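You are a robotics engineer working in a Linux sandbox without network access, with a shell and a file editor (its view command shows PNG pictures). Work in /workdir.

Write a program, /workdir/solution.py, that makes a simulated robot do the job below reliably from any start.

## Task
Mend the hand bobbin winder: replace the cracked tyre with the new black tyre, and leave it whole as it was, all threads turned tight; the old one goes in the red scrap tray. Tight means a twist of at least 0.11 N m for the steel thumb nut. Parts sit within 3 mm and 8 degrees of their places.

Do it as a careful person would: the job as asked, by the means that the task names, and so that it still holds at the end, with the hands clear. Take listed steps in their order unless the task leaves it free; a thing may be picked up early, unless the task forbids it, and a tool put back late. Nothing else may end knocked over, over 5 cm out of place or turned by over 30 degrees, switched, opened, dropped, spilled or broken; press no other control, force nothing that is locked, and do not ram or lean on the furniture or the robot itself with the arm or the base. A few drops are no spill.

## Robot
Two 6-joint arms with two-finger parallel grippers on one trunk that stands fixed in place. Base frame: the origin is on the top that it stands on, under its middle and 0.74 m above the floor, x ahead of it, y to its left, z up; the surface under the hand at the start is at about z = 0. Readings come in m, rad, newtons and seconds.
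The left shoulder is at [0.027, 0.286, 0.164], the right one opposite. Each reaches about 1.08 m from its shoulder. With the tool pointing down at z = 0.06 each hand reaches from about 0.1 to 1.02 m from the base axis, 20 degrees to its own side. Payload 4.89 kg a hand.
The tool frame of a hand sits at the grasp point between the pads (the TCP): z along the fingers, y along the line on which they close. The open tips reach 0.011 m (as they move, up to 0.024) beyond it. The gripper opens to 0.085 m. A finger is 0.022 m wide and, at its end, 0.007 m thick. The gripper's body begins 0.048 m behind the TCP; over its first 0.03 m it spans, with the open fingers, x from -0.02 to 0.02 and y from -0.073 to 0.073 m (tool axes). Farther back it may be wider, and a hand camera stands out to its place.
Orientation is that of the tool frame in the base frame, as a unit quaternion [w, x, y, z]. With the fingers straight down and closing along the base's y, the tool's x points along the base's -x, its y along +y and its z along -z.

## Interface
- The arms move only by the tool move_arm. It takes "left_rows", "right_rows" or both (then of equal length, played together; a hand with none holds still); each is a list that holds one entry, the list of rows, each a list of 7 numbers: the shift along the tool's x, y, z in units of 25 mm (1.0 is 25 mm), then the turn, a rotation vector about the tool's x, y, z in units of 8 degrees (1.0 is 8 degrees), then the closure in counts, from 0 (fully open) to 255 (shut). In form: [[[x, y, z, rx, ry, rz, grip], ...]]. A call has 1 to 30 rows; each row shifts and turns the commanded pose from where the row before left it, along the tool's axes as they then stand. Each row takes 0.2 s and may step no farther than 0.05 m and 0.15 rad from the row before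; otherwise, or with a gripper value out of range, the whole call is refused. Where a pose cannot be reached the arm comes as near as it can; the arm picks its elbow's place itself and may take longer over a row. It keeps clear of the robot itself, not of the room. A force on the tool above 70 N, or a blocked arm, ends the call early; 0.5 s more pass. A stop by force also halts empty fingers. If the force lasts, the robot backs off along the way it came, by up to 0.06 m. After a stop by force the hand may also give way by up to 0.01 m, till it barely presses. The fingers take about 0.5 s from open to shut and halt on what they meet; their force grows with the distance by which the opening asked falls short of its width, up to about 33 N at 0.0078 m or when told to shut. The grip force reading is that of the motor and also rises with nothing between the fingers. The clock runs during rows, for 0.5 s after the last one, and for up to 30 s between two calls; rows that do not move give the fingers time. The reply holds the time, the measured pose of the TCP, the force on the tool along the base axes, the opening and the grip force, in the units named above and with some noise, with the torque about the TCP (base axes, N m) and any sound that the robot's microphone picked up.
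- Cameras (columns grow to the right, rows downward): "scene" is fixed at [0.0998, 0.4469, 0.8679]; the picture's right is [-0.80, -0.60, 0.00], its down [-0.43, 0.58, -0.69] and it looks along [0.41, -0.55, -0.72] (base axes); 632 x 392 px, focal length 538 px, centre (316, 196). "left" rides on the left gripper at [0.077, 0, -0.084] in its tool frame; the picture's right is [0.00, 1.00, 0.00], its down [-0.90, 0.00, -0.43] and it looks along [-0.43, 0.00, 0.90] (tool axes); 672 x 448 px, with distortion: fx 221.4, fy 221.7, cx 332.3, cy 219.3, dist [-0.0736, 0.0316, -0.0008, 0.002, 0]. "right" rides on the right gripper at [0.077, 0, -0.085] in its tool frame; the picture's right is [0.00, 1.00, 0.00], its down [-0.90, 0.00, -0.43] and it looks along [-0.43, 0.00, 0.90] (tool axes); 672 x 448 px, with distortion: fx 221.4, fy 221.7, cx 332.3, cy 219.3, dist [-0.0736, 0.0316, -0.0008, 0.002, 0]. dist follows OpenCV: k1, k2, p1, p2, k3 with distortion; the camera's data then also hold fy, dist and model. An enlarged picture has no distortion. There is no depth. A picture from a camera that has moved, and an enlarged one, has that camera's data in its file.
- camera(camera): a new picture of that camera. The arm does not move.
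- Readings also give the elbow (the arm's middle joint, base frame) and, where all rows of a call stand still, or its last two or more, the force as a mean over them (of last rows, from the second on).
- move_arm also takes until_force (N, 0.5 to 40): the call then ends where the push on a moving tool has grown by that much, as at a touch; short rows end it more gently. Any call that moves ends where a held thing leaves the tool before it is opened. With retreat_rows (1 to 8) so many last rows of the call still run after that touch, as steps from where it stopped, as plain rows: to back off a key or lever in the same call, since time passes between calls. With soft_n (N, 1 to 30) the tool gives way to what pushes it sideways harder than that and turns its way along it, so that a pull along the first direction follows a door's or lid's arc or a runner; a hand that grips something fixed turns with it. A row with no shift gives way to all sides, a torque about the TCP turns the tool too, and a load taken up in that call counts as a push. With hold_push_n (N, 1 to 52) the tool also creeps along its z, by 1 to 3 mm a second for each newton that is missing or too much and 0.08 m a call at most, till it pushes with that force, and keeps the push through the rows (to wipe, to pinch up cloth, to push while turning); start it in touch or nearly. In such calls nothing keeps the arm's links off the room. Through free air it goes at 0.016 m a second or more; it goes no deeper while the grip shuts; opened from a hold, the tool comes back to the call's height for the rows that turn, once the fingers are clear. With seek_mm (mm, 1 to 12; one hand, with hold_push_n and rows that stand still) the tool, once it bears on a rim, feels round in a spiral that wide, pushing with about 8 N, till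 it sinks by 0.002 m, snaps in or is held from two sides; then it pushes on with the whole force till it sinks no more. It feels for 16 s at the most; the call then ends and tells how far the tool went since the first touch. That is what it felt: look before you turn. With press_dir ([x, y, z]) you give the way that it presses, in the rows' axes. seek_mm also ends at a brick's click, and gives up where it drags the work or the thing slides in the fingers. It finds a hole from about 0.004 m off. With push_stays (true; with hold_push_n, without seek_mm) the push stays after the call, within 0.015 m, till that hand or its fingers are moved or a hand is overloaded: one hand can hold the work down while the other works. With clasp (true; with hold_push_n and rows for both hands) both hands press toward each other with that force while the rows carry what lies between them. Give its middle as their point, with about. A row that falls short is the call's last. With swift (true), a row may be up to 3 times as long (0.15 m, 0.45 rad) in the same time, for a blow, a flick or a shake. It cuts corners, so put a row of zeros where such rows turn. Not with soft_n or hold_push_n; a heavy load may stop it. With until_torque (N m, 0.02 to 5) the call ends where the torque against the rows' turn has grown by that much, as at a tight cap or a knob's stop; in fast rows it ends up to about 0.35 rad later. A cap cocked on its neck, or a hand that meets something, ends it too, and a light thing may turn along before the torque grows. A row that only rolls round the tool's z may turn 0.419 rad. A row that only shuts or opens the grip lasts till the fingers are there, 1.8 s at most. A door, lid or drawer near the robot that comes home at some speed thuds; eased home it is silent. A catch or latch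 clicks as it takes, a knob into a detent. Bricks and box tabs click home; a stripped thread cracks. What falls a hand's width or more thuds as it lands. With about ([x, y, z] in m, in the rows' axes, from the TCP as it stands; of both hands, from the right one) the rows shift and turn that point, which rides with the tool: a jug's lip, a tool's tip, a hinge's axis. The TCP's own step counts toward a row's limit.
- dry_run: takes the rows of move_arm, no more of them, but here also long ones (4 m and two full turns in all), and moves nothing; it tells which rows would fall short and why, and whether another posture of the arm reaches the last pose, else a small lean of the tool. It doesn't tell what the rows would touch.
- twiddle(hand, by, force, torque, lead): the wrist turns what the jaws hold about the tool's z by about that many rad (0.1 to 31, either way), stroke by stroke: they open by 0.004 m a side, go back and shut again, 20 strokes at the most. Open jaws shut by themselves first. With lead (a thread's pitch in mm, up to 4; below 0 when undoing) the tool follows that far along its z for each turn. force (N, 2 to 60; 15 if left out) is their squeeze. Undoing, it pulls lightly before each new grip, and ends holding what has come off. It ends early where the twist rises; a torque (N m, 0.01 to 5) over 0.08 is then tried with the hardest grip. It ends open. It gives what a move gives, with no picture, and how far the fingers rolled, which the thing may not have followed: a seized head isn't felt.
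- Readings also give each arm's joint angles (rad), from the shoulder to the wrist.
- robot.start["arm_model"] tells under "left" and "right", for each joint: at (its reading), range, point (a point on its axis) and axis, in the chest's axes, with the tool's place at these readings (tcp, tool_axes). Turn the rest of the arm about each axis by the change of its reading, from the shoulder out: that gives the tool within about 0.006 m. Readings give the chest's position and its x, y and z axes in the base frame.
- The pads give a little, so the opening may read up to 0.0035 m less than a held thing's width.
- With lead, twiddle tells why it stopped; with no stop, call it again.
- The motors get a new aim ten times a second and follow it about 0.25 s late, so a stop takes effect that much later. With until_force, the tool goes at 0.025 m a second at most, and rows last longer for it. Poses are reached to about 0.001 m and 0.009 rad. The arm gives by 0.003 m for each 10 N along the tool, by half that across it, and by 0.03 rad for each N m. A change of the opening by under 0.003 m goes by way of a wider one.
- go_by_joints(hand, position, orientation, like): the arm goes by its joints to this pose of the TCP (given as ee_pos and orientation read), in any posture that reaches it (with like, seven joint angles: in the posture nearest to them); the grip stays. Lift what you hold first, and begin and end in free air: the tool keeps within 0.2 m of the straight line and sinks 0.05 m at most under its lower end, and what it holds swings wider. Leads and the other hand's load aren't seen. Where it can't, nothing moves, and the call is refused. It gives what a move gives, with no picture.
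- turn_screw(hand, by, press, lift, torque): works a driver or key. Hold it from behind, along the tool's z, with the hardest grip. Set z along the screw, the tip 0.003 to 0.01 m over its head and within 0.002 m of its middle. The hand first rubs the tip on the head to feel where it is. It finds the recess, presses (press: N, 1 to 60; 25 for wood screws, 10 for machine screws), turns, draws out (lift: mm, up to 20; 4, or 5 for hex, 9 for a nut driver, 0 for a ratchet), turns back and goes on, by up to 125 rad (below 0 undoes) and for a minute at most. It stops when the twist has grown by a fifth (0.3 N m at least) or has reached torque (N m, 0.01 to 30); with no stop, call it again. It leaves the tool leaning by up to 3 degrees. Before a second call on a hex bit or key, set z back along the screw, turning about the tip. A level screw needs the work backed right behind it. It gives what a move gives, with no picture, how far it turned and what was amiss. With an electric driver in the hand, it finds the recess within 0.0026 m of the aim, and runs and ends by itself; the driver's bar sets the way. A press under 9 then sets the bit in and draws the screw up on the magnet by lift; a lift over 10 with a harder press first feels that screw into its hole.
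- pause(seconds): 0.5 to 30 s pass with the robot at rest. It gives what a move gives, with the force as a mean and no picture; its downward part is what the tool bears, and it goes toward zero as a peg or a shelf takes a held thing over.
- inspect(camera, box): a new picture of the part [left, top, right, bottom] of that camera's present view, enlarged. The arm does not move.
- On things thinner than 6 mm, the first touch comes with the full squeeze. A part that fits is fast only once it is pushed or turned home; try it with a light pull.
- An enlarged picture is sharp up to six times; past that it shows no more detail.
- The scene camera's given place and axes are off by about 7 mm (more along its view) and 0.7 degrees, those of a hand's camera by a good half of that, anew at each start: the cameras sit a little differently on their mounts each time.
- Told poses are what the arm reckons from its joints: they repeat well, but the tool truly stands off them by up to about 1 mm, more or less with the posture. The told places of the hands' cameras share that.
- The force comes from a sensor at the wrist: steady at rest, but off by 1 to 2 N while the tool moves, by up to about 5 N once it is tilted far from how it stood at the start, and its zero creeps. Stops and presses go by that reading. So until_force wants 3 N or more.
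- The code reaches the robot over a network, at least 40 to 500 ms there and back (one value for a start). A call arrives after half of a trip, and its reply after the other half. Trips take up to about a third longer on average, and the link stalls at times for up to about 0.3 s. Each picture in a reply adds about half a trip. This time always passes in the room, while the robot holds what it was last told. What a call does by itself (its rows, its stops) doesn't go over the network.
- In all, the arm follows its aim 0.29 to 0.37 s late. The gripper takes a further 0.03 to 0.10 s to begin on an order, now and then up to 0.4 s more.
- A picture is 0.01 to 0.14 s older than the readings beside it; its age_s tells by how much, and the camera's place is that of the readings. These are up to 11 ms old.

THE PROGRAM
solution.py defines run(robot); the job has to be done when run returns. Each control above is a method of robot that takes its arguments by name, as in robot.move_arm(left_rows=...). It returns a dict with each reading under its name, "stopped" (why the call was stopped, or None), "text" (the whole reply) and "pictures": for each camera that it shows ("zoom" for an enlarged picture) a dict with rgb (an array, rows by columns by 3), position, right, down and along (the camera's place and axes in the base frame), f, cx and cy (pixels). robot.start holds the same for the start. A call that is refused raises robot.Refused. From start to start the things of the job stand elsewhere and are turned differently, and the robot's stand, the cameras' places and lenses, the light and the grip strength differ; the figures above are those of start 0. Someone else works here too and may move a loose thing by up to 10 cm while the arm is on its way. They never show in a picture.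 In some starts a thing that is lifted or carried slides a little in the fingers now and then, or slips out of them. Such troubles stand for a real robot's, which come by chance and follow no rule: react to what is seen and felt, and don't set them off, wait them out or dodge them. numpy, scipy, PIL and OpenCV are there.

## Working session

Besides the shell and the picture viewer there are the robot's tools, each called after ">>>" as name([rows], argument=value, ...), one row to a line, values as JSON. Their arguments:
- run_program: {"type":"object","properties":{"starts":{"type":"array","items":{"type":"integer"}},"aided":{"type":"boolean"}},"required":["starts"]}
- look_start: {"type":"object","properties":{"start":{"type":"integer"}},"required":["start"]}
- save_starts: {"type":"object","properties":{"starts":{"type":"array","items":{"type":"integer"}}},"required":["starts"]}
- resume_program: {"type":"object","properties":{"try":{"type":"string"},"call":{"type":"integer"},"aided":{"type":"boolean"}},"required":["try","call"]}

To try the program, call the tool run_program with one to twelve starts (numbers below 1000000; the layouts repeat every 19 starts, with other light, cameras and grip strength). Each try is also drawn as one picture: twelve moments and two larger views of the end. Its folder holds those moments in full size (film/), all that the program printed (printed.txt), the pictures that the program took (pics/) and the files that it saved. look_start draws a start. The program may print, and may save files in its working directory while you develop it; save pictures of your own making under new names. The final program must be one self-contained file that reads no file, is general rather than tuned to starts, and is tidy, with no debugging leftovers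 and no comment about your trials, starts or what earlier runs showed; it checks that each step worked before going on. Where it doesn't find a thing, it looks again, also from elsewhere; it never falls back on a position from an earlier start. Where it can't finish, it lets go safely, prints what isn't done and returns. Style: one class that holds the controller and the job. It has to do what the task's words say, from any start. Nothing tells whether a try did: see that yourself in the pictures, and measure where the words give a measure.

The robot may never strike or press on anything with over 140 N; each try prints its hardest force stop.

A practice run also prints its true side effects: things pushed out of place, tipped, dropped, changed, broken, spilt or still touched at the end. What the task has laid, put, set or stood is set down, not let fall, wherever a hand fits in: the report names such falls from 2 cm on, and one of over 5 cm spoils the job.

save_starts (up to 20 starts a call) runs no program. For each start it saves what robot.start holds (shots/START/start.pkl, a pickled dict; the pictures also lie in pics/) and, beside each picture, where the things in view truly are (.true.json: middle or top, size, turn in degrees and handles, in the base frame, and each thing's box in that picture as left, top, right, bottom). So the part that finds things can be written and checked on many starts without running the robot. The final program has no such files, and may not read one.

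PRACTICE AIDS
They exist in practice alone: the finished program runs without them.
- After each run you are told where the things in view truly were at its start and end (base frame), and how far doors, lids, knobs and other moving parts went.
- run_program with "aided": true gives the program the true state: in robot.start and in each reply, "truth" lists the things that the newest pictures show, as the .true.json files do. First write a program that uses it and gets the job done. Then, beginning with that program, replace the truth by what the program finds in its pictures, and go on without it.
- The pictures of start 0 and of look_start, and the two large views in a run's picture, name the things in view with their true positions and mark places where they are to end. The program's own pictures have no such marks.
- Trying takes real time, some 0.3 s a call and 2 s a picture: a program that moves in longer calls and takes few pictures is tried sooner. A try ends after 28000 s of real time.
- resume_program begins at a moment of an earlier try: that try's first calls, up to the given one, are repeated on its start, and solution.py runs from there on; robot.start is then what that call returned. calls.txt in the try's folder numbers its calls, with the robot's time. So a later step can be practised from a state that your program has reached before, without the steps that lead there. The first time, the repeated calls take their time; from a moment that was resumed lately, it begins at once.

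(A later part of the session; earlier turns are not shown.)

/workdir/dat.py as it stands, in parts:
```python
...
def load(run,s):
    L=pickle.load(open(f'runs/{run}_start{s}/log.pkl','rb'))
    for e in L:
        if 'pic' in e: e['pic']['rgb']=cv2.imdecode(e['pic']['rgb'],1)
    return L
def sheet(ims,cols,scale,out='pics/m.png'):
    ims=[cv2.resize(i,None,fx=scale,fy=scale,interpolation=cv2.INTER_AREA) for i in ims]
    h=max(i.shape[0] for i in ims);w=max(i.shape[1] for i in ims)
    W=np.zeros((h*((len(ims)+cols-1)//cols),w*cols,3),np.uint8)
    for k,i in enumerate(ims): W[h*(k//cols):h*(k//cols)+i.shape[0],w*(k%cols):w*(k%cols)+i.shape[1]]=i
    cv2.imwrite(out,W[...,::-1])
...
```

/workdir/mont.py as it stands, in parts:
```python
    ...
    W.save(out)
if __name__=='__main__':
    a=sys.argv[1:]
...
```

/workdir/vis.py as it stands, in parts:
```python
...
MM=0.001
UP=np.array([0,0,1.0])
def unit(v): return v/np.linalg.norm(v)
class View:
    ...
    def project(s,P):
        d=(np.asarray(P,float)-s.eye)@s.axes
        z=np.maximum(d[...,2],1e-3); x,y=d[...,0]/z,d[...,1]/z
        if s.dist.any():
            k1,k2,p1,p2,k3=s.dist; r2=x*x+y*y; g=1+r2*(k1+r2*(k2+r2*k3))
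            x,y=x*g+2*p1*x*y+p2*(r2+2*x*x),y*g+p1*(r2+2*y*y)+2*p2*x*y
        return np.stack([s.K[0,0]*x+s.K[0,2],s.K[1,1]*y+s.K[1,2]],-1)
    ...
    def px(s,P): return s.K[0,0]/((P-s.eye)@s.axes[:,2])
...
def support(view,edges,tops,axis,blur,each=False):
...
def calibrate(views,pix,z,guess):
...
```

View /workdir/pics/m.png

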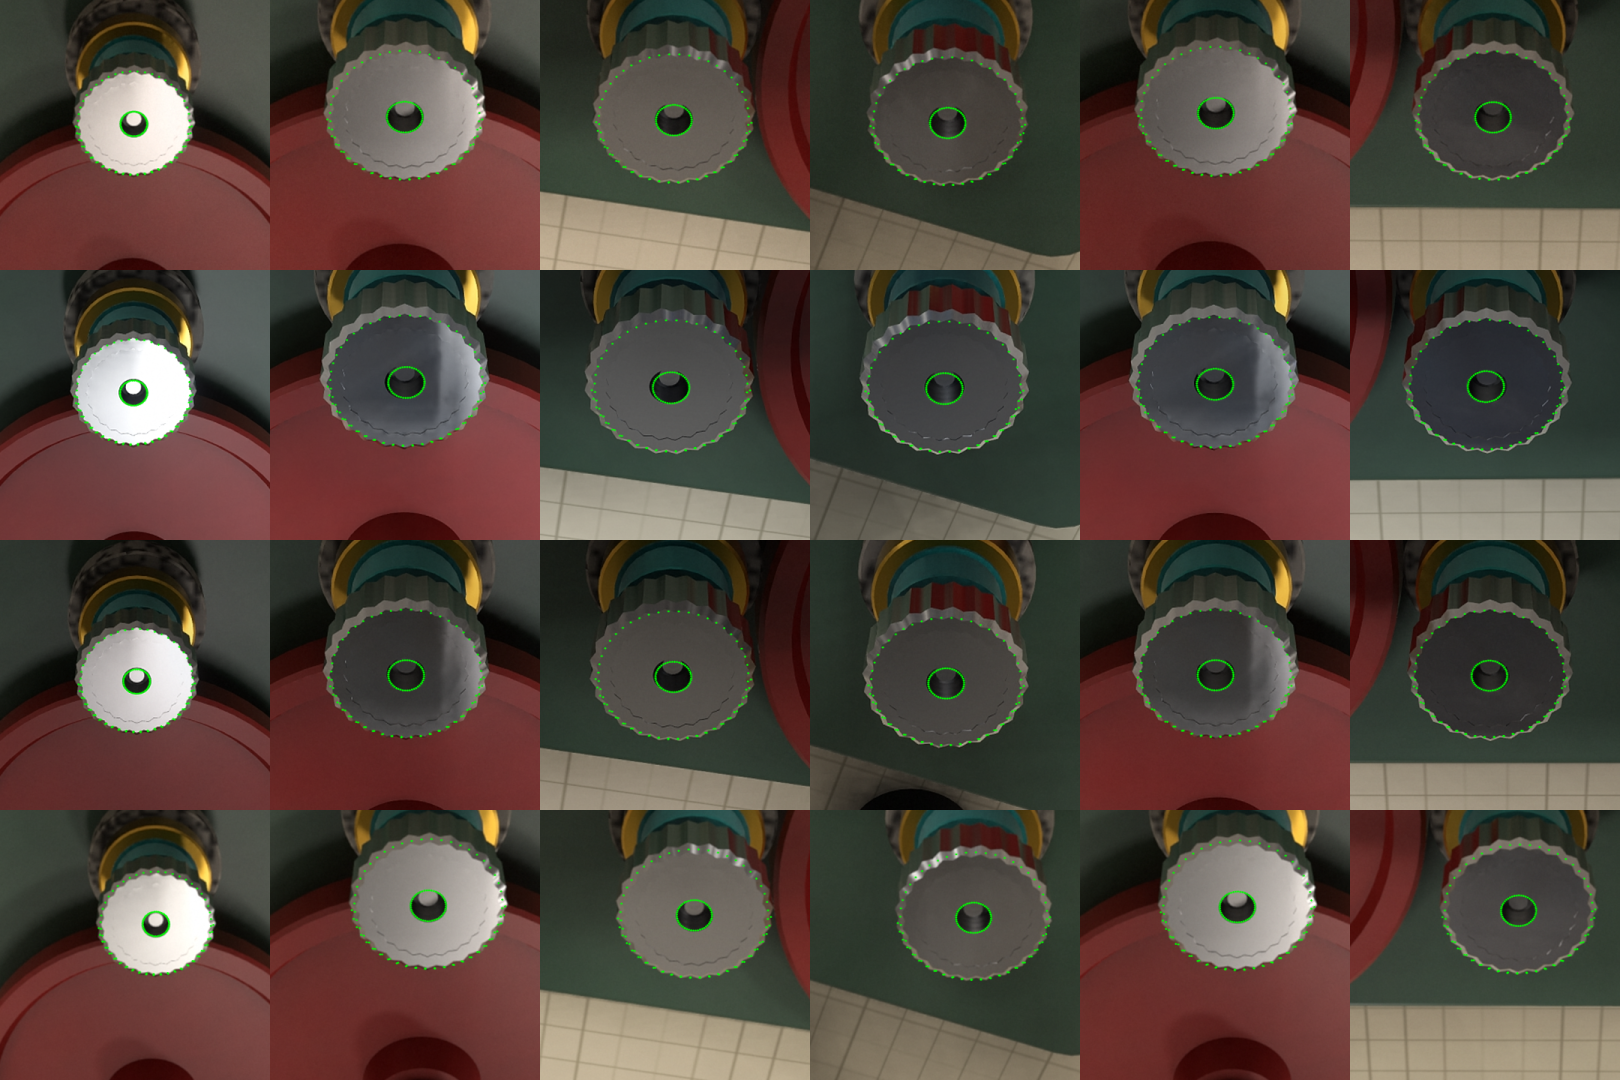

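```bash
cd /workdir && ls && cat lib0.py && cat vis.py && cat t1.py && cat dat.py && cat exp9.py
```

```text
dat.py
exp1.py
exp2.py
exp3.py
exp4.py
exp5.py
exp6.py
exp7.py
exp8.py
exp9.py
lib0.py
mont.py
mounts.pkl
ov.py
pics
runs
shots
solution.py
start0
t1.py
vis.py
import numpy as np, cv2, pickle
from scipy.spatial.transform import Rotation as Rot
def qR(q): return Rot.from_quat([q[1],q[2],q[3],q[0]]).as_matrix()
DOWN=np.diag([-1.,1,-1])
def rz(a): return Rot.from_euler('z',a,degrees=True).as_matrix()
def ry(a): return Rot.from_euler('y',a,degrees=True).as_matrix()
def rx(a): return Rot.from_euler('x',a,degrees=True).as_matrix()
class C:
    def __init__(s,robot):
        s.r=robot; s.last=robot.start; s.grip={'left':0,'right':0}; s.n=0
    def pose(s,h='right'):
        return np.array(s.last[h+'_ee_pos'],float),qR(s.last[h+'_orientation'])
    def show(s,tag,h='right'):
        l=s.last
        print(tag,'t',l.get('time_s'),'p',l[h+'_ee_pos'],'q',l[h+'_orientation'],'F',l[h+'_ft_force'],'T',l[h+'_ft_torque'],'gap',l[h+'_finger_gap'],'ff',l[h+'_finger_force'],'stop',l['stopped'],list(l.get('pictures',{})))
    def go(s,p,R=None,h='right',step=0.03,astep=0.12,grip=None,tail=0,**kw):
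        p0,R0=s.pose(h)
        if R is None: R=R0
        if grip is not None: s.grip[h]=grip
        p=np.array(p,float)
        rv=Rot.from_matrix(R0.T@R).as_rotvec()
        n=max(1,int(np.ceil(max(np.linalg.norm(p-p0)/step,np.linalg.norm(rv)/astep))))
        rows=[];Rc=R0
        for i in range(n):
            rows.append([*(Rc.T@(p-p0)/n/0.025),*(rv/n/np.radians(8)),s.grip[h]])
            Rc=Rc@Rot.from_rotvec(rv/n).as_matrix()
        rows+= [[0,0,0,0,0,0,s.grip[h]]]*tail
        rows=[[float(v) for v in r] for r in rows]
        for i in range(0,len(rows),30):
            s.last=s.r.move_arm(**{h+'_rows':[rows[i:i+30]]},**kw)
            if s.last['stopped']: break
        return s.last
    def hold(s,g,n=3,h='right',**kw):
        s.grip[h]=g
        s.last=s.r.move_arm(**{h+'_rows':[[[0,0,0,0,0,0,g]]*n]},**kw); return s.last
    def cam(s,c='right'):
        return s.r.camera(camera=c)['pictures'][c]
    def zoom(s,box,c='right'):
        return s.r.inspect(camera=c,box=[int(round(b)) for b in box])['pictures']['zoom']
    def zoom_at(s,P,half,c='right',pic=None):
        pic=pic or s.cam(c)
        u,v=project(pic,P)
        return s.zoom([u-half*1.5,v-half,u+half*1.5,v+half],c)
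def project(pic,P):
    d=np.array(P,float)-pic['position']
    x,y=d@pic['right']/(d@pic['along']),d@pic['down']/(d@pic['along'])
    if pic.get('dist') is not None:
        k1,k2,p1,p2,k3=pic['dist']; r2=x*x+y*y; g=1+k1*r2+k2*r2**2+k3*r2**3
        x,y=x*g+2*p1*x*y+p2*(r2+2*x*x),y*g+p1*(r2+2*y*y)+2*p2*x*y
    return np.array([pic['cx']+pic['f']*x,pic['cy']+pic.get('fy',pic['f'])*y])
def tr(rep,names=('steel thumb nut','teal bobbin','brass flange','cracked tyre','black tyre','winder pulley','hand winder base')):
    print('   ',[(t['name'].split()[-1] if 'tyre' not in t['name'] else t['name'],t['centre'],t['yaw'],t.get('tilt')) for t in rep.get('truth',[]) if t['name'] in names])
def extra(rep):
    print('   ',{k:v for k,v in rep.items() if not k.startswith(('left','chest')) and k not in('text','truth','pictures','right_elbow')})
import numpy as np, cv2
from scipy.optimize import minimize, least_squares
from scipy.spatial.transform import Rotation
MM=0.001
UP=np.array([0,0,1.0])
def unit(v): return v/np.linalg.norm(v)
class View:
    def __init__(s,pic,mount=np.zeros(6)):
        s.pic=pic; s.rgb=np.ascontiguousarray(pic['rgb']); s._e={}
        s.K=np.array([[pic['f'],0,pic['cx']],[0,pic.get('fy',pic['f']),pic['cy']],[0,0,1.]])
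        s.dist=np.array(pic['dist'],float) if pic.get('dist') is not None else np.zeros(5)
        s.set_mount(mount)
    def set_mount(s,mount):
        A=np.array([s.pic['right'],s.pic['down'],s.pic['along']],float).T
        s.eye=np.array(s.pic['position'],float)+A@mount[:3]
        s.axes=A@Rotation.from_rotvec(mount[3:]).as_matrix()
    def project(s,P):
        d=(np.asarray(P,float)-s.eye)@s.axes
        z=np.maximum(d[...,2],1e-3); x,y=d[...,0]/z,d[...,1]/z
        if s.dist.any():
            k1,k2,p1,p2,k3=s.dist; r2=x*x+y*y; g=1+r2*(k1+r2*(k2+r2*k3))
            x,y=x*g+2*p1*x*y+p2*(r2+2*x*x),y*g+p1*(r2+2*y*y)+2*p2*x*y
        return np.stack([s.K[0,0]*x+s.K[0,2],s.K[1,1]*y+s.K[1,2]],-1)
    def on_plane(s,uv,z):
        x,y=cv2.undistortPoints(np.array([[uv]],float),s.K,s.dist)[0,0]
        d=s.axes@[x,y,1]; return s.eye+d*(z-s.eye[2])/d[2]
    def px(s,P): return s.K[0,0]/((P-s.eye)@s.axes[:,2])
    def edges(s,sigma):
        sigma=round(max(sigma,0.8),1)
        if sigma not in s._e:
            im=cv2.GaussianBlur(np.log(s.rgb.astype(np.float32)+12),(0,0),sigma)
            gx=cv2.Sobel(im,-1,1,0,scale=sigma/8); gy=cv2.Sobel(im,-1,0,1,scale=sigma/8)
            T=np.dstack([(gx*gx).mean(2),(gx*gy).mean(2),(gy*gy).mean(2)])
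            k=2*int(2*sigma)+1
            peak=cv2.GaussianBlur(cv2.dilate(np.sqrt(T[...,0]+T[...,2]),cv2.getStructuringElement(cv2.MORPH_ELLIPSE,(k,k))),(0,0),sigma)
            s._e[sigma]=T/((peak+0.03)**2)[...,None]
        return s._e[sigma]
def sample(img,uv):
    uv=np.asarray(uv,np.float32); sh=uv.shape[:-1]
    m=uv.reshape(-1,sh[-1],2)
    return cv2.remap(img,m,None,cv2.INTER_LINEAR,borderMode=cv2.BORDER_CONSTANT).reshape(*sh,-1)
def outline(edges,top,axis,eye):
    """edges: (radius mm, depth mm, from deg, to deg, weight); 0 deg faces the camera"""
    a=eye-top; a=unit(a-axis*(a@axis)); b=np.cross(axis,a)
    P,T,W=[],[],[]
    for r,d,lo,hi,w in edges:
        n=max(6,int((hi-lo)/7.5))
        t=np.radians(lo+(np.arange(n)+.5)*(hi-lo)/n)[:,None]
        P.append(r*MM*(np.cos(t)*a+np.sin(t)*b)-d*MM*axis); T.append(np.cos(t)*b-np.sin(t)*a); W.append(np.full(n,w/n))
    W=np.concatenate(W)
    return np.vstack(P),np.vstack(T),W/W.sum()
def support(view,edges,tops,axis,blur,each=False):
    tops=np.atleast_2d(tops); mid=tops.mean(0)
    P,T,W=outline(edges,mid,axis,view.eye)
    t=view.project(mid+P+T*1e-4)-view.project(mid+P); t/=np.linalg.norm(t,axis=1)[:,None]
    E=sample(view.edges(blur),view.project(tops[:,None]+P))
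    across=E[...,0]*t[:,1]**2-2*E[...,1]*t[:,0]*t[:,1]+E[...,2]*t[:,0]**2
    along=E[...,0]+E[...,2]-across
    v=np.sqrt(np.maximum(across,0))-np.sqrt(np.maximum(along,0))
    return v if each else v@W
def fit_flat(view,edges,guess,reach,axis=UP):
    top=np.array(guess,float); ppm=view.px(top)*MM
    sc=0
    for reach,step,blur in ((reach,0.5*MM,0.45),(0.8*MM,0.1*MM,0.2),(0.12*MM,0.03*MM,0.2)):
        g=np.arange(-round(reach/step),round(reach/step)+1)*step
        tops=top+np.stack([*np.meshgrid(g,g),np.zeros((len(g),len(g)))],-1).reshape(-1,3)
        v=support(view,edges,tops,axis,blur*ppm); top,sc=tops[v.argmax()],v.max()
    return top,sc
def draw(view,edges,top,axis=UP,im=None,col=(0,255,0)):
    im=view.rgb.copy() if im is None else im
    P,_,_=outline(edges,top,axis,view.eye)
    for u,v in view.project(top+P): cv2.circle(im,(int(round(u*16)),int(round(v*16))),12,col,-1,cv2.LINE_AA,4)
    return im
def calibrate(views,pix,z,guess):
    def res(q):
        out=[]
        for v,p in zip(views,pix):
            v.set_mount(q[:6]); P=np.array([q[6],q[7],z]); out+=list((v.project(P)-p)/v.px(P)/(0.1*MM))
        return np.r_[out,q[:3]/(4*MM),q[3:6]/0.007]
    r=least_squares(res,np.r_[np.zeros(6),guess[:2]],x_scale=1e-3)
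    res(r.x)
    return r.x[:6],np.array([*r.x[6:],z]),r.fun[:2*len(views)]*0.1
from vis import *; from dat import *
NUT=[(2.65,0,0,360,1.5),(11.1,0,0,360,1),(11.6,0.6,90,270,0.5)]
ims=[];M={}
for s in S9:
    L=load('009',s); E=[e for e in L if e['tag']=='nut']
    z=[e for e in L if e['tag']=='touch'][0]['pos'][2]-0.0238
    nut=np.array([t['centre'] for t in E[0]['truth'] if t['name']=='steel thumb nut'][0]); nut[2]=z
    V=[View(e['pic']) for e in E]; pix=[];sc=[]
    for v in V:
        top,c=fit_flat(v,NUT,nut,0.012); pix.append(v.project(top)); sc.append(c)
    for it in range(2):
        mount,P,r=calibrate(V,pix,z,nut)
        pix=[];sc=[]
        for v in V:
            top,c=fit_flat(v,NUT,P,0.002); pix.append(v.project(top)); sc.append(c)
            if it==1 and s in (0,2,5,8): ims.append(draw(v,NUT,top)[40:400,156:516])
    M[s]=mount
    print(s,np.round(mount[:3]*1e3,1),np.round(np.degrees(mount[3:]),2),np.round(P,4),'res',np.round(np.abs(r).max(),2),np.round(sc,2))
pickle.dump(M,open('mounts.pkl','wb'))
sheet(ims,6,0.75)
import pickle,cv2,glob,numpy as np
def load(run,s):
    L=pickle.load(open(f'runs/{run}_start{s}/log.pkl','rb'))
    for e in L:
        if 'pic' in e: e['pic']['rgb']=cv2.imdecode(e['pic']['rgb'],1)
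    return L
def sheet(ims,cols,scale,out='pics/m.png'):
    ims=[cv2.resize(i,None,fx=scale,fy=scale,interpolation=cv2.INTER_AREA) for i in ims]
    h=max(i.shape[0] for i in ims);w=max(i.shape[1] for i in ims)
    W=np.zeros((h*((len(ims)+cols-1)//cols),w*cols,3),np.uint8)
    for k,i in enumerate(ims): W[h*(k//cols):h*(k//cols)+i.shape[0],w*(k%cols):w*(k%cols)+i.shape[1]]=i
    cv2.imwrite(out,W[...,::-1])
S9=[0,1,2,3,4,5,6,8,9,11,12,17]
def rows_to(p0,R0,p,R):
    rv=Rot.from_matrix(R0.T@R).as_rotvec()
    return [float(v) for v in [*(R0.T@(np.array(p)-p0)/0.025),*(rv/np.radians(8)),0]]
def run(robot):
    c=C(robot); f=open('out.txt','w')
    p,R=c.pose(); c.go([*p[:2],0.38],DOWN); c.go([0.30,-0.15,0.38],DOWN); c.go([0.30,-0.15,0.15],rz(90)@DOWN,tail=1)
    p0,R0=c.pose()
    def dry(p,R,h='right'):
        p0,R0=c.pose(h)
        up=np.array([*p[:2],0.15])
        r=robot.dry_run(**{h+'_rows':[[rows_to(p0,R0,up,R),rows_to(up,R,p,R)]]})
        return r
    r=dry([0.195,-0.272,0.034],rz(90)@DOWN); print({k:v for k,v in r.items() if k!='truth'},file=f)
    r=dry([0.3,-0.272,0.034],rz(90)@DOWN); print({k:v for k,v in r.items() if k!='truth'},file=f)
    for yaw in (0,45,135,180,-45,-80):
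        r=dry([0.195,-0.272,0.034],rz(yaw)@DOWN); print(yaw,r['text'],file=f)
    for p in ([0.21,-0.26],[0.22,-0.25],[0.23,-0.24],[0.28,-0.42],[0.30,-0.42],[0.10,-0.15],[0.10,-0.1],[0.10,0.0],[0.12,0.1],[0.15,0.25],[0.24,0.34],[0.45,0.34],[0.34,0.44]):
        r=dry([*p,0.034],rz(90)@DOWN); print(p,r['text'],file=f)
    for p in ([0.195,-0.272],[0.15,-0.3],[0.12,-0.25],[0.2,-0.38]):
        r=dry([*p,0.034],DOWN,'left'); print('left',p,r['text'],file=f)
    for lean in (10,20,30):
        a=np.degrees(np.arctan2(0.148,0.135))
        r=dry([0.195,-0.272,0.034],rz(a)@ry(lean)@DOWN); print('lean',lean,r['text'],file=f)
    f.close()
```

View /workdir/start0/pics/000_scene.png

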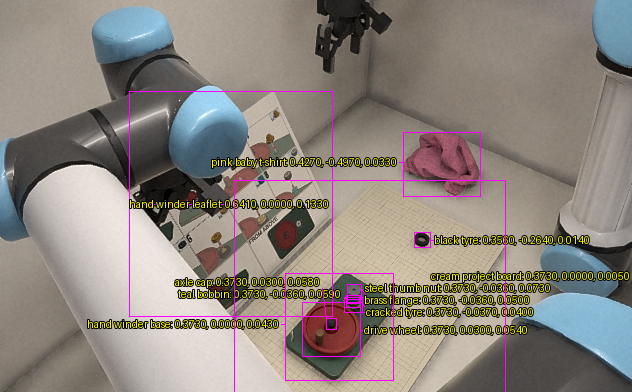

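```bash
cd /workdir && cat exp8.py && ls runs && python3 -c "
from dat import *
L=load('009',1)
for e in L: print(e['tag'],[k for k in e], e.get('pos'))
print([(t['name'],t['centre'],t.get('size')) for t in L[0]['truth']])
"
```

```text
R9=rz(90)@DOWN
def run(robot):
    c=C(robot); log=[]
    T={t['name']:t for t in robot.start['truth']}
    def rec(tag,rep,name):
        p=dict(rep['pictures'][name]); p['rgb']=cv2.imencode('.png',p['rgb'])[1]
        log.append(dict(tag=tag,pic=p,pos=rep.get('right_ee_pos'),quat=rep.get('right_orientation'),truth=rep.get('truth'),last=(c.last['right_ee_pos'],c.last['right_orientation'])))
        T.update({t['name']:t for t in rep.get('truth',[])})
    def zoom(tag,P,half):
        p,R=c.pose()
        cam=dict(position=p+R@[0.077,0,-0.085],right=R[:,1],down=R@[-0.903,0,-0.43],along=R@[-0.43,0,0.903],f=221.4,fy=221.7,cx=332.3,cy=219.3,dist=[-0.0736,0.0316,-0.0008,0.002,0])
        u,v=project(cam,P)
        rec(tag,robot.inspect(camera='right',box=[int(u-1.5*half),int(v-half),int(u+1.5*half),int(v+half)]),'zoom')
    p,R=c.pose(); c.go([*p[:2],0.38],DOWN); c.go([0.30,-0.08,0.38],DOWN,tail=1); c.show('survey')
    r=robot.camera(camera='right'); rec('survey',r,'right'); print(r.keys())
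    rec('surveyz',robot.inspect(camera='right',box=[126,0,546,280]),'zoom')
    nut=np.array(T['steel thumb nut']['centre'])+[0,0,0.007]
    p,R=c.pose('left'); c.go([*p[:2],0.42],DOWN,h='left'); c.go([0.42,nut[1]+0.5,0.42],DOWN,h='left'); c.show('l','left')
    c.go([nut[0],nut[1]-0.05,0.22],R9,tail=1); rec('mid',robot.camera(camera='right'),'right'); zoom('midz',nut,90)
    for yaw,z in ((90,0.17),(90,0.115),(10,0.115),(-70,0.115),(90,0.115),(180,0.115)):
        c.go([*nut[:2],z],rz(yaw)@DOWN,astep=0.14,tail=1); c.show('v'); zoom('nut',nut,38)
    c.go([*nut[:2],0.115],R9,grip=255,tail=2)
    c.go([*nut[:2],0.095],R9,step=0.001,until_force=3.5); c.show('touch')
    log.append(dict(tag='touch',pos=c.last['right_ee_pos']))
    c.go([*nut[:2],0.13],R9); 
    ty=np.array(T['black tyre']['centre'])+[0,0,0.005]
    c.go([*ty[:2],0.13],R9,grip=100,tail=1); zoom('tyre',ty,60)
    c.go([*ty[:2],0.06],R9,tail=1); zoom('tyre',ty,42)
    pickle.dump(log,open('log.pkl','wb'))
002_start0
003_start0
004_start0
005_start0
006_start0
007_start0
008_start0
009_start0
009_start1
009_start11
009_start12
009_start17
009_start2
009_start3
009_start4
009_start5
009_start6
009_start8
009_start9
010_start9
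survey ['tag', 'pic', 'pos', 'quat', 'truth', 'last'] None
surveyz ['tag', 'pic', 'pos', 'quat', 'truth', 'last'] None
mid ['tag', 'pic', 'pos', 'quat', 'truth', 'last'] None
midz ['tag', 'pic', 'pos', 'quat', 'truth', 'last'] None
nut ['tag', 'pic', 'pos', 'quat', 'truth', 'last'] None
nut ['tag', 'pic', 'pos', 'quat', 'truth', 'last'] None
nut ['tag', 'pic', 'pos', 'quat', 'truth', 'last'] None
nut ['tag', 'pic', 'pos', 'quat', 'truth', 'last'] None
nut ['tag', 'pic', 'pos', 'quat', 'truth', 'last'] None
nut ['tag', 'pic', 'pos', 'quat', 'truth', 'last'] None
touch ['tag', 'pos'] [0.3232, 0.0144, 0.1042]
tyre ['tag', 'pic', 'pos', 'quat', 'truth', 'last'] None
tyre ['tag', 'pic', 'pos', 'quat', 'truth', 'last'] NoneTraceback (most recent call last):
  File "<string>", line 5, in <module>
    print([(t['name'],t['centre'],t.get('size')) for t in L[0]['truth']])
                      ~^^^^^^^^^^
KeyError: 'centre'
```

```bash
cd /workdir && cat > t2.py <<'E'
from vis import *; from dat import *
ims=[]
for s in (1,17,8):
    L=load('009',s); E=[e for e in L if e['tag']=='nut']
    z=[e for e in L if e['tag']=='touch'][0]['pos'][2]-0.0238
    nut=np.array([t['centre'] for t in E[0]['truth'] if t['name']=='steel thumb nut'][0]); nut[2]=z
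    for e in E:
        v=View(e['pic']); im=v.rgb.copy(); u=v.project(nut); cv2.circle(im,tuple(int(a) for a in u),4,(255,0,0),-1); ims.append(im)
    print(s,E[0]['pic']['f'],E[1]['pic']['f'],L[0]['pic']['f'],L[0]['pic']['cx'],L[0]['pic']['cy'],L[0]['pic']['dist'], E[1]['pic']['position'], E[1]['last'])
sheet(ims,6,0.45)
E
python3 t2.py
```

```text
1 1294.5 1291.0 221.4 332.3 219.3 [-0.0736  0.0316 -0.0008  0.002   0.    ] [ 0.3224 -0.062   0.1999] ([0.3231, 0.0141, 0.1152], [-0.001, 0.707, -0.707, 0.001])
17 1294.5 1291.0 221.4 332.3 219.3 [-0.0736  0.0316 -0.0008  0.002   0.    ] [ 0.323  -0.2129  0.2   ] ([0.3233, -0.136, 0.1151], [0.0, 0.709, -0.705, 0.0])
8 1294.5 1291.0 221.4 332.3 219.3 [-0.0736  0.0316 -0.0008  0.002   0.    ] [ 0.3242 -0.1105  0.1953] ([0.323, -0.0357, 0.115], [0.001, 0.709, -0.705, 0.001])
```

View /workdir/pics/m.png

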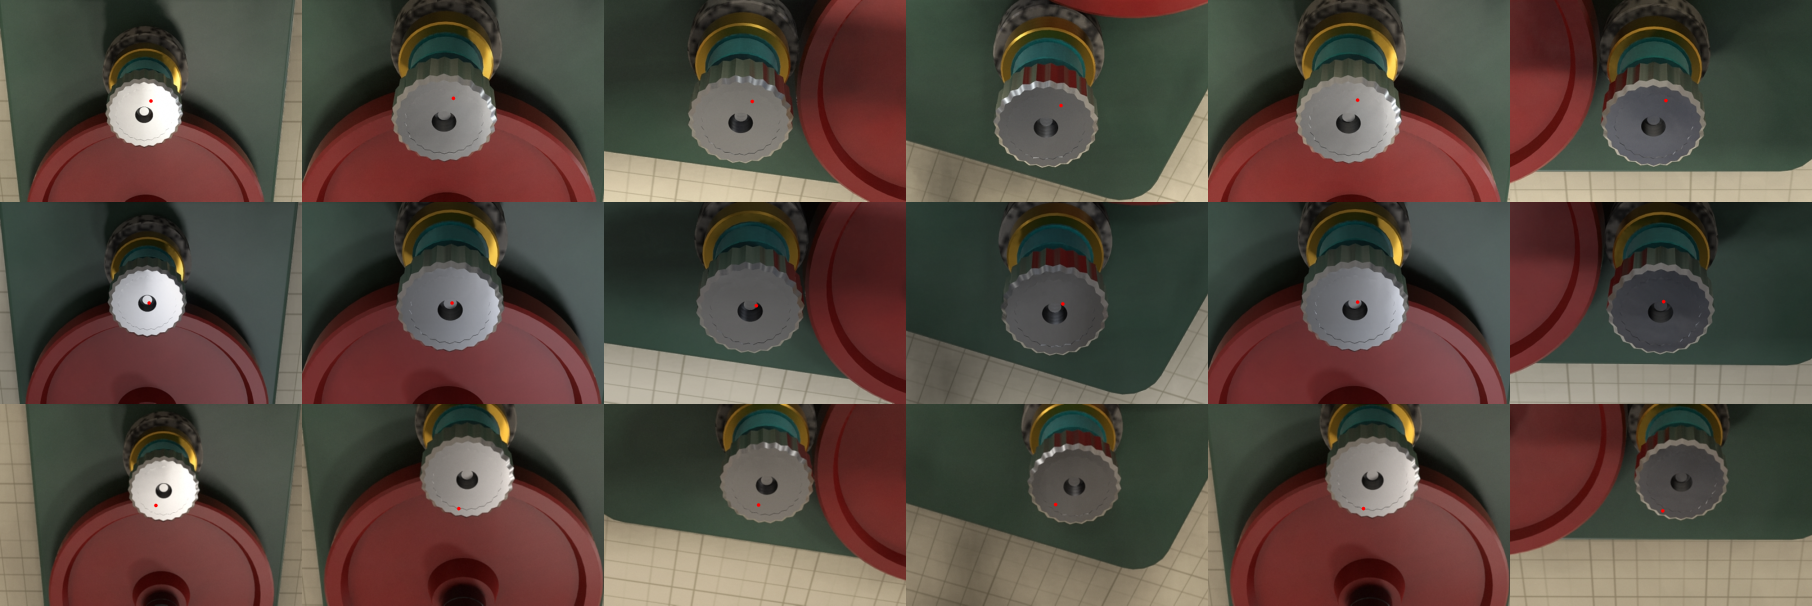

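```bash
cd /workdir && cat >> vis.py <<'E'

def grid(reach,step):
    g=np.arange(-round(reach/step),round(reach/step)+1)*step
    return np.stack([*np.meshgrid(g,g),np.zeros((len(g),len(g)))],-1).reshape(-1,3)
def fit(view,edges,guess,reach,depth=0.0,axis=UP):
    top=np.array(guess,float); ppm=view.px(top)*MM
    for reach,step,dr,ds,blur in ((reach,0.6*MM,depth,4*MM,0.45),(0.9*MM,0.15*MM,min(depth,4*MM),1*MM,0.2),(0.16*MM,0.04*MM,min(depth,1.2*MM),0.3*MM,0.2)):
        best=(-9,None); ray=unit(top-view.eye)
        for d in np.arange(-round(dr/ds),round(dr/ds)+1)*ds:
            tops=top+d*ray+grid(reach,step)
            v=support(view,edges,tops,axis,blur*ppm)
            if v.max()>best[0]: best=(v.max(),tops[v.argmax()])
        sc,top=best
    return top,sc
E
cat > t1.py <<'E'
from vis import *; from dat import *
import time
NUT=[(2.75,0,0,360,1.0),(11.1,0,0,360,1),(11.6,0.6,90,270,0.5)]
ims=[];M={}
for s in S9:
    t0=time.time()
    L=load('009',s); E=[e for e in L if e['tag']=='nut']
    z=[e for e in L if e['tag']=='touch'][0]['pos'][2]-0.0238
    nut=np.array([t['centre'] for t in E[0]['truth'] if t['name']=='steel thumb nut'][0]); nut[2]=z
    V=[View(e['pic']) for e in E]; pix=[];sc=[];dep=[]
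    for v in V:
        top,c=fit(v,NUT,nut,0.015,0.016); pix.append(v.project(top)); sc.append(c); dep.append(np.linalg.norm(top-v.eye))
    mount,P,r=calibrate(V,pix,z,nut)
    M[s]=mount
    print(s,np.round(mount[:3]*1e3,1),np.round(np.degrees(mount[3:]),2),np.round(P,4),'res',np.round(np.abs(r).max(),2),np.round(sc,2),'ratio',np.round([d/np.linalg.norm(P-v.eye) for d,v in zip(dep,V)],3),round(time.time()-t0,1))
pickle.dump(M,open('mounts.pkl','wb'))
E
python3 t1.py
```

```text
0 [-0.7  3.  -3.7] [0.14 0.27 0.16] [ 0.3729 -0.0358  0.0802] res 0.26 [0.57 0.43 0.44 0.41 0.45 0.42] ratio [1.013 1.    0.951 0.945 1.001 0.948] 1.1
1 [ 2.8 -4.9  6.1] [-0.15  0.02 -0.04] [0.3223 0.0141 0.0804] res 0.11 [0.55 0.43 0.45 0.39 0.43 0.43] ratio [1.008 0.998 0.962 0.944 0.996 0.954] 1.0
2 [-0.2  2.9  0.4] [-0.21  0.39  0.23] [0.3225 0.0641 0.0802] res 0.19 [0.57 0.41 0.45 0.41 0.4  0.43] ratio [1.    0.999 0.952 0.932 1.    1.004] 1.0
3 [ 3.4 -0.4 -6.1] [ 0.28  0.03 -0.01] [ 0.3734 -0.1373  0.0804] res 0.26 [0.48 0.39 0.46 0.4  0.4  0.45] ratio [0.978 0.944 0.968 0.942 0.949 0.957] 1.1
4 [-4.  -1.6 -1.5] [0.16 0.2  0.14] [ 0.3229 -0.0859  0.0804] res 0.19 [0.6  0.54 0.46 0.41 0.53 0.44] ratio [1.008 1.007 0.944 0.947 1.01  0.939] 1.0
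5 [ 0.2  0.3 -3.2] [0.16 0.09 0.04] [ 0.2229 -0.0357  0.0803] res 0.16 [0.56 0.36 0.46 0.43 0.42 0.4 ] ratio [0.994 0.944 0.937 0.927 0.993 0.935] 1.0
6 [-4.   2.5  0.5] [-0.04  0.04  0.06] [ 0.272  -0.0362  0.0803] res 0.2 [0.62 0.46 0.46 0.41 0.49 0.47] ratio [1.019 1.003 0.963 0.976 1.029 1.02 ] 1.0
8 [ -2.7   5.9 -10.7] [ 0.43 -0.35 -0.1 ] [ 0.3244 -0.0372  0.08  ] res 0.12 [0.57 0.49 0.49 0.42 0.49 0.48] ratio [1.003 1.023 0.963 0.957 1.023 0.961] 1.0
9 [0.7 0.1 1.4] [-0.09 -0.01 -0.01] [ 0.2739 -0.0372  0.0801] res 0.06 [0.56 0.42 0.43 0.42 0.42 0.45] ratio [1.01  0.99  0.959 0.937 0.99  0.955] 1.0
11 [-2.3  1.1 -4.1] [0.35 0.02 0.01] [ 0.3729 -0.1371  0.0803] res 0.14 [0.58 0.48 0.46 0.41 0.47 0.45] ratio [1.    0.997 0.934 0.944 0.998 1.01 ] 1.1
12 [ 0.8 -4.7 -4.3] [0.31 0.08 0.02] [ 0.3226 -0.0372  0.0801] res 0.23 [0.56 0.46 0.45 0.4  0.48 0.45] ratio [1.008 0.996 0.96  0.943 1.008 1.017] 1.0
17 [ 1.2 -1.6  7.7] [-0.3   0.02  0.02] [ 0.3223 -0.1364  0.0803] res 0.19 [0.57 0.47 0.43 0.38 0.48 0.43] ratio [0.992 0.985 0.939 0.928 0.983 0.941] 1.0
```

```bash
cd /workdir && cat > t3.py <<'E'
from vis import *; from dat import *
import json
M=pickle.load(open('mounts.pkl','rb'))
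def pic(path):
    j=json.load(open(path.replace('.png','.json'))); j['rgb']=cv2.imread(path)[...,::-1]; return j
if __name__=='__main__':
    fs=[f'runs/005_start0/pics/{n:03d}_zoom.png' for n in (73,80,109,116,145,153,181,188)]+['runs/002_start0/pics/021_zoom.png']+[f'runs/006_start0/pics/{n:03d}_zoom.png' for n in (227,)]+[f'runs/005_start0/pics/{n:03d}_zoom.png' for n in (68,141)]
    print(json.load(open(fs[0].replace('.png','.json'))))
    sheet([pic(f)['rgb'] for f in fs],4,0.7)
E
python3 t3.py
```

```text
{'position': [0.4296, -0.2253, 0.1419], 'right': [-1.0, -0.0012, 0.0015], 'down': [-0.0005, 0.9046, 0.4263], 'along': [-0.0018, 0.4263, -0.9046], 'f': 1087.4, 'cx': 340.5, 'cy': 120.5, 'age_s': 0.035}
```

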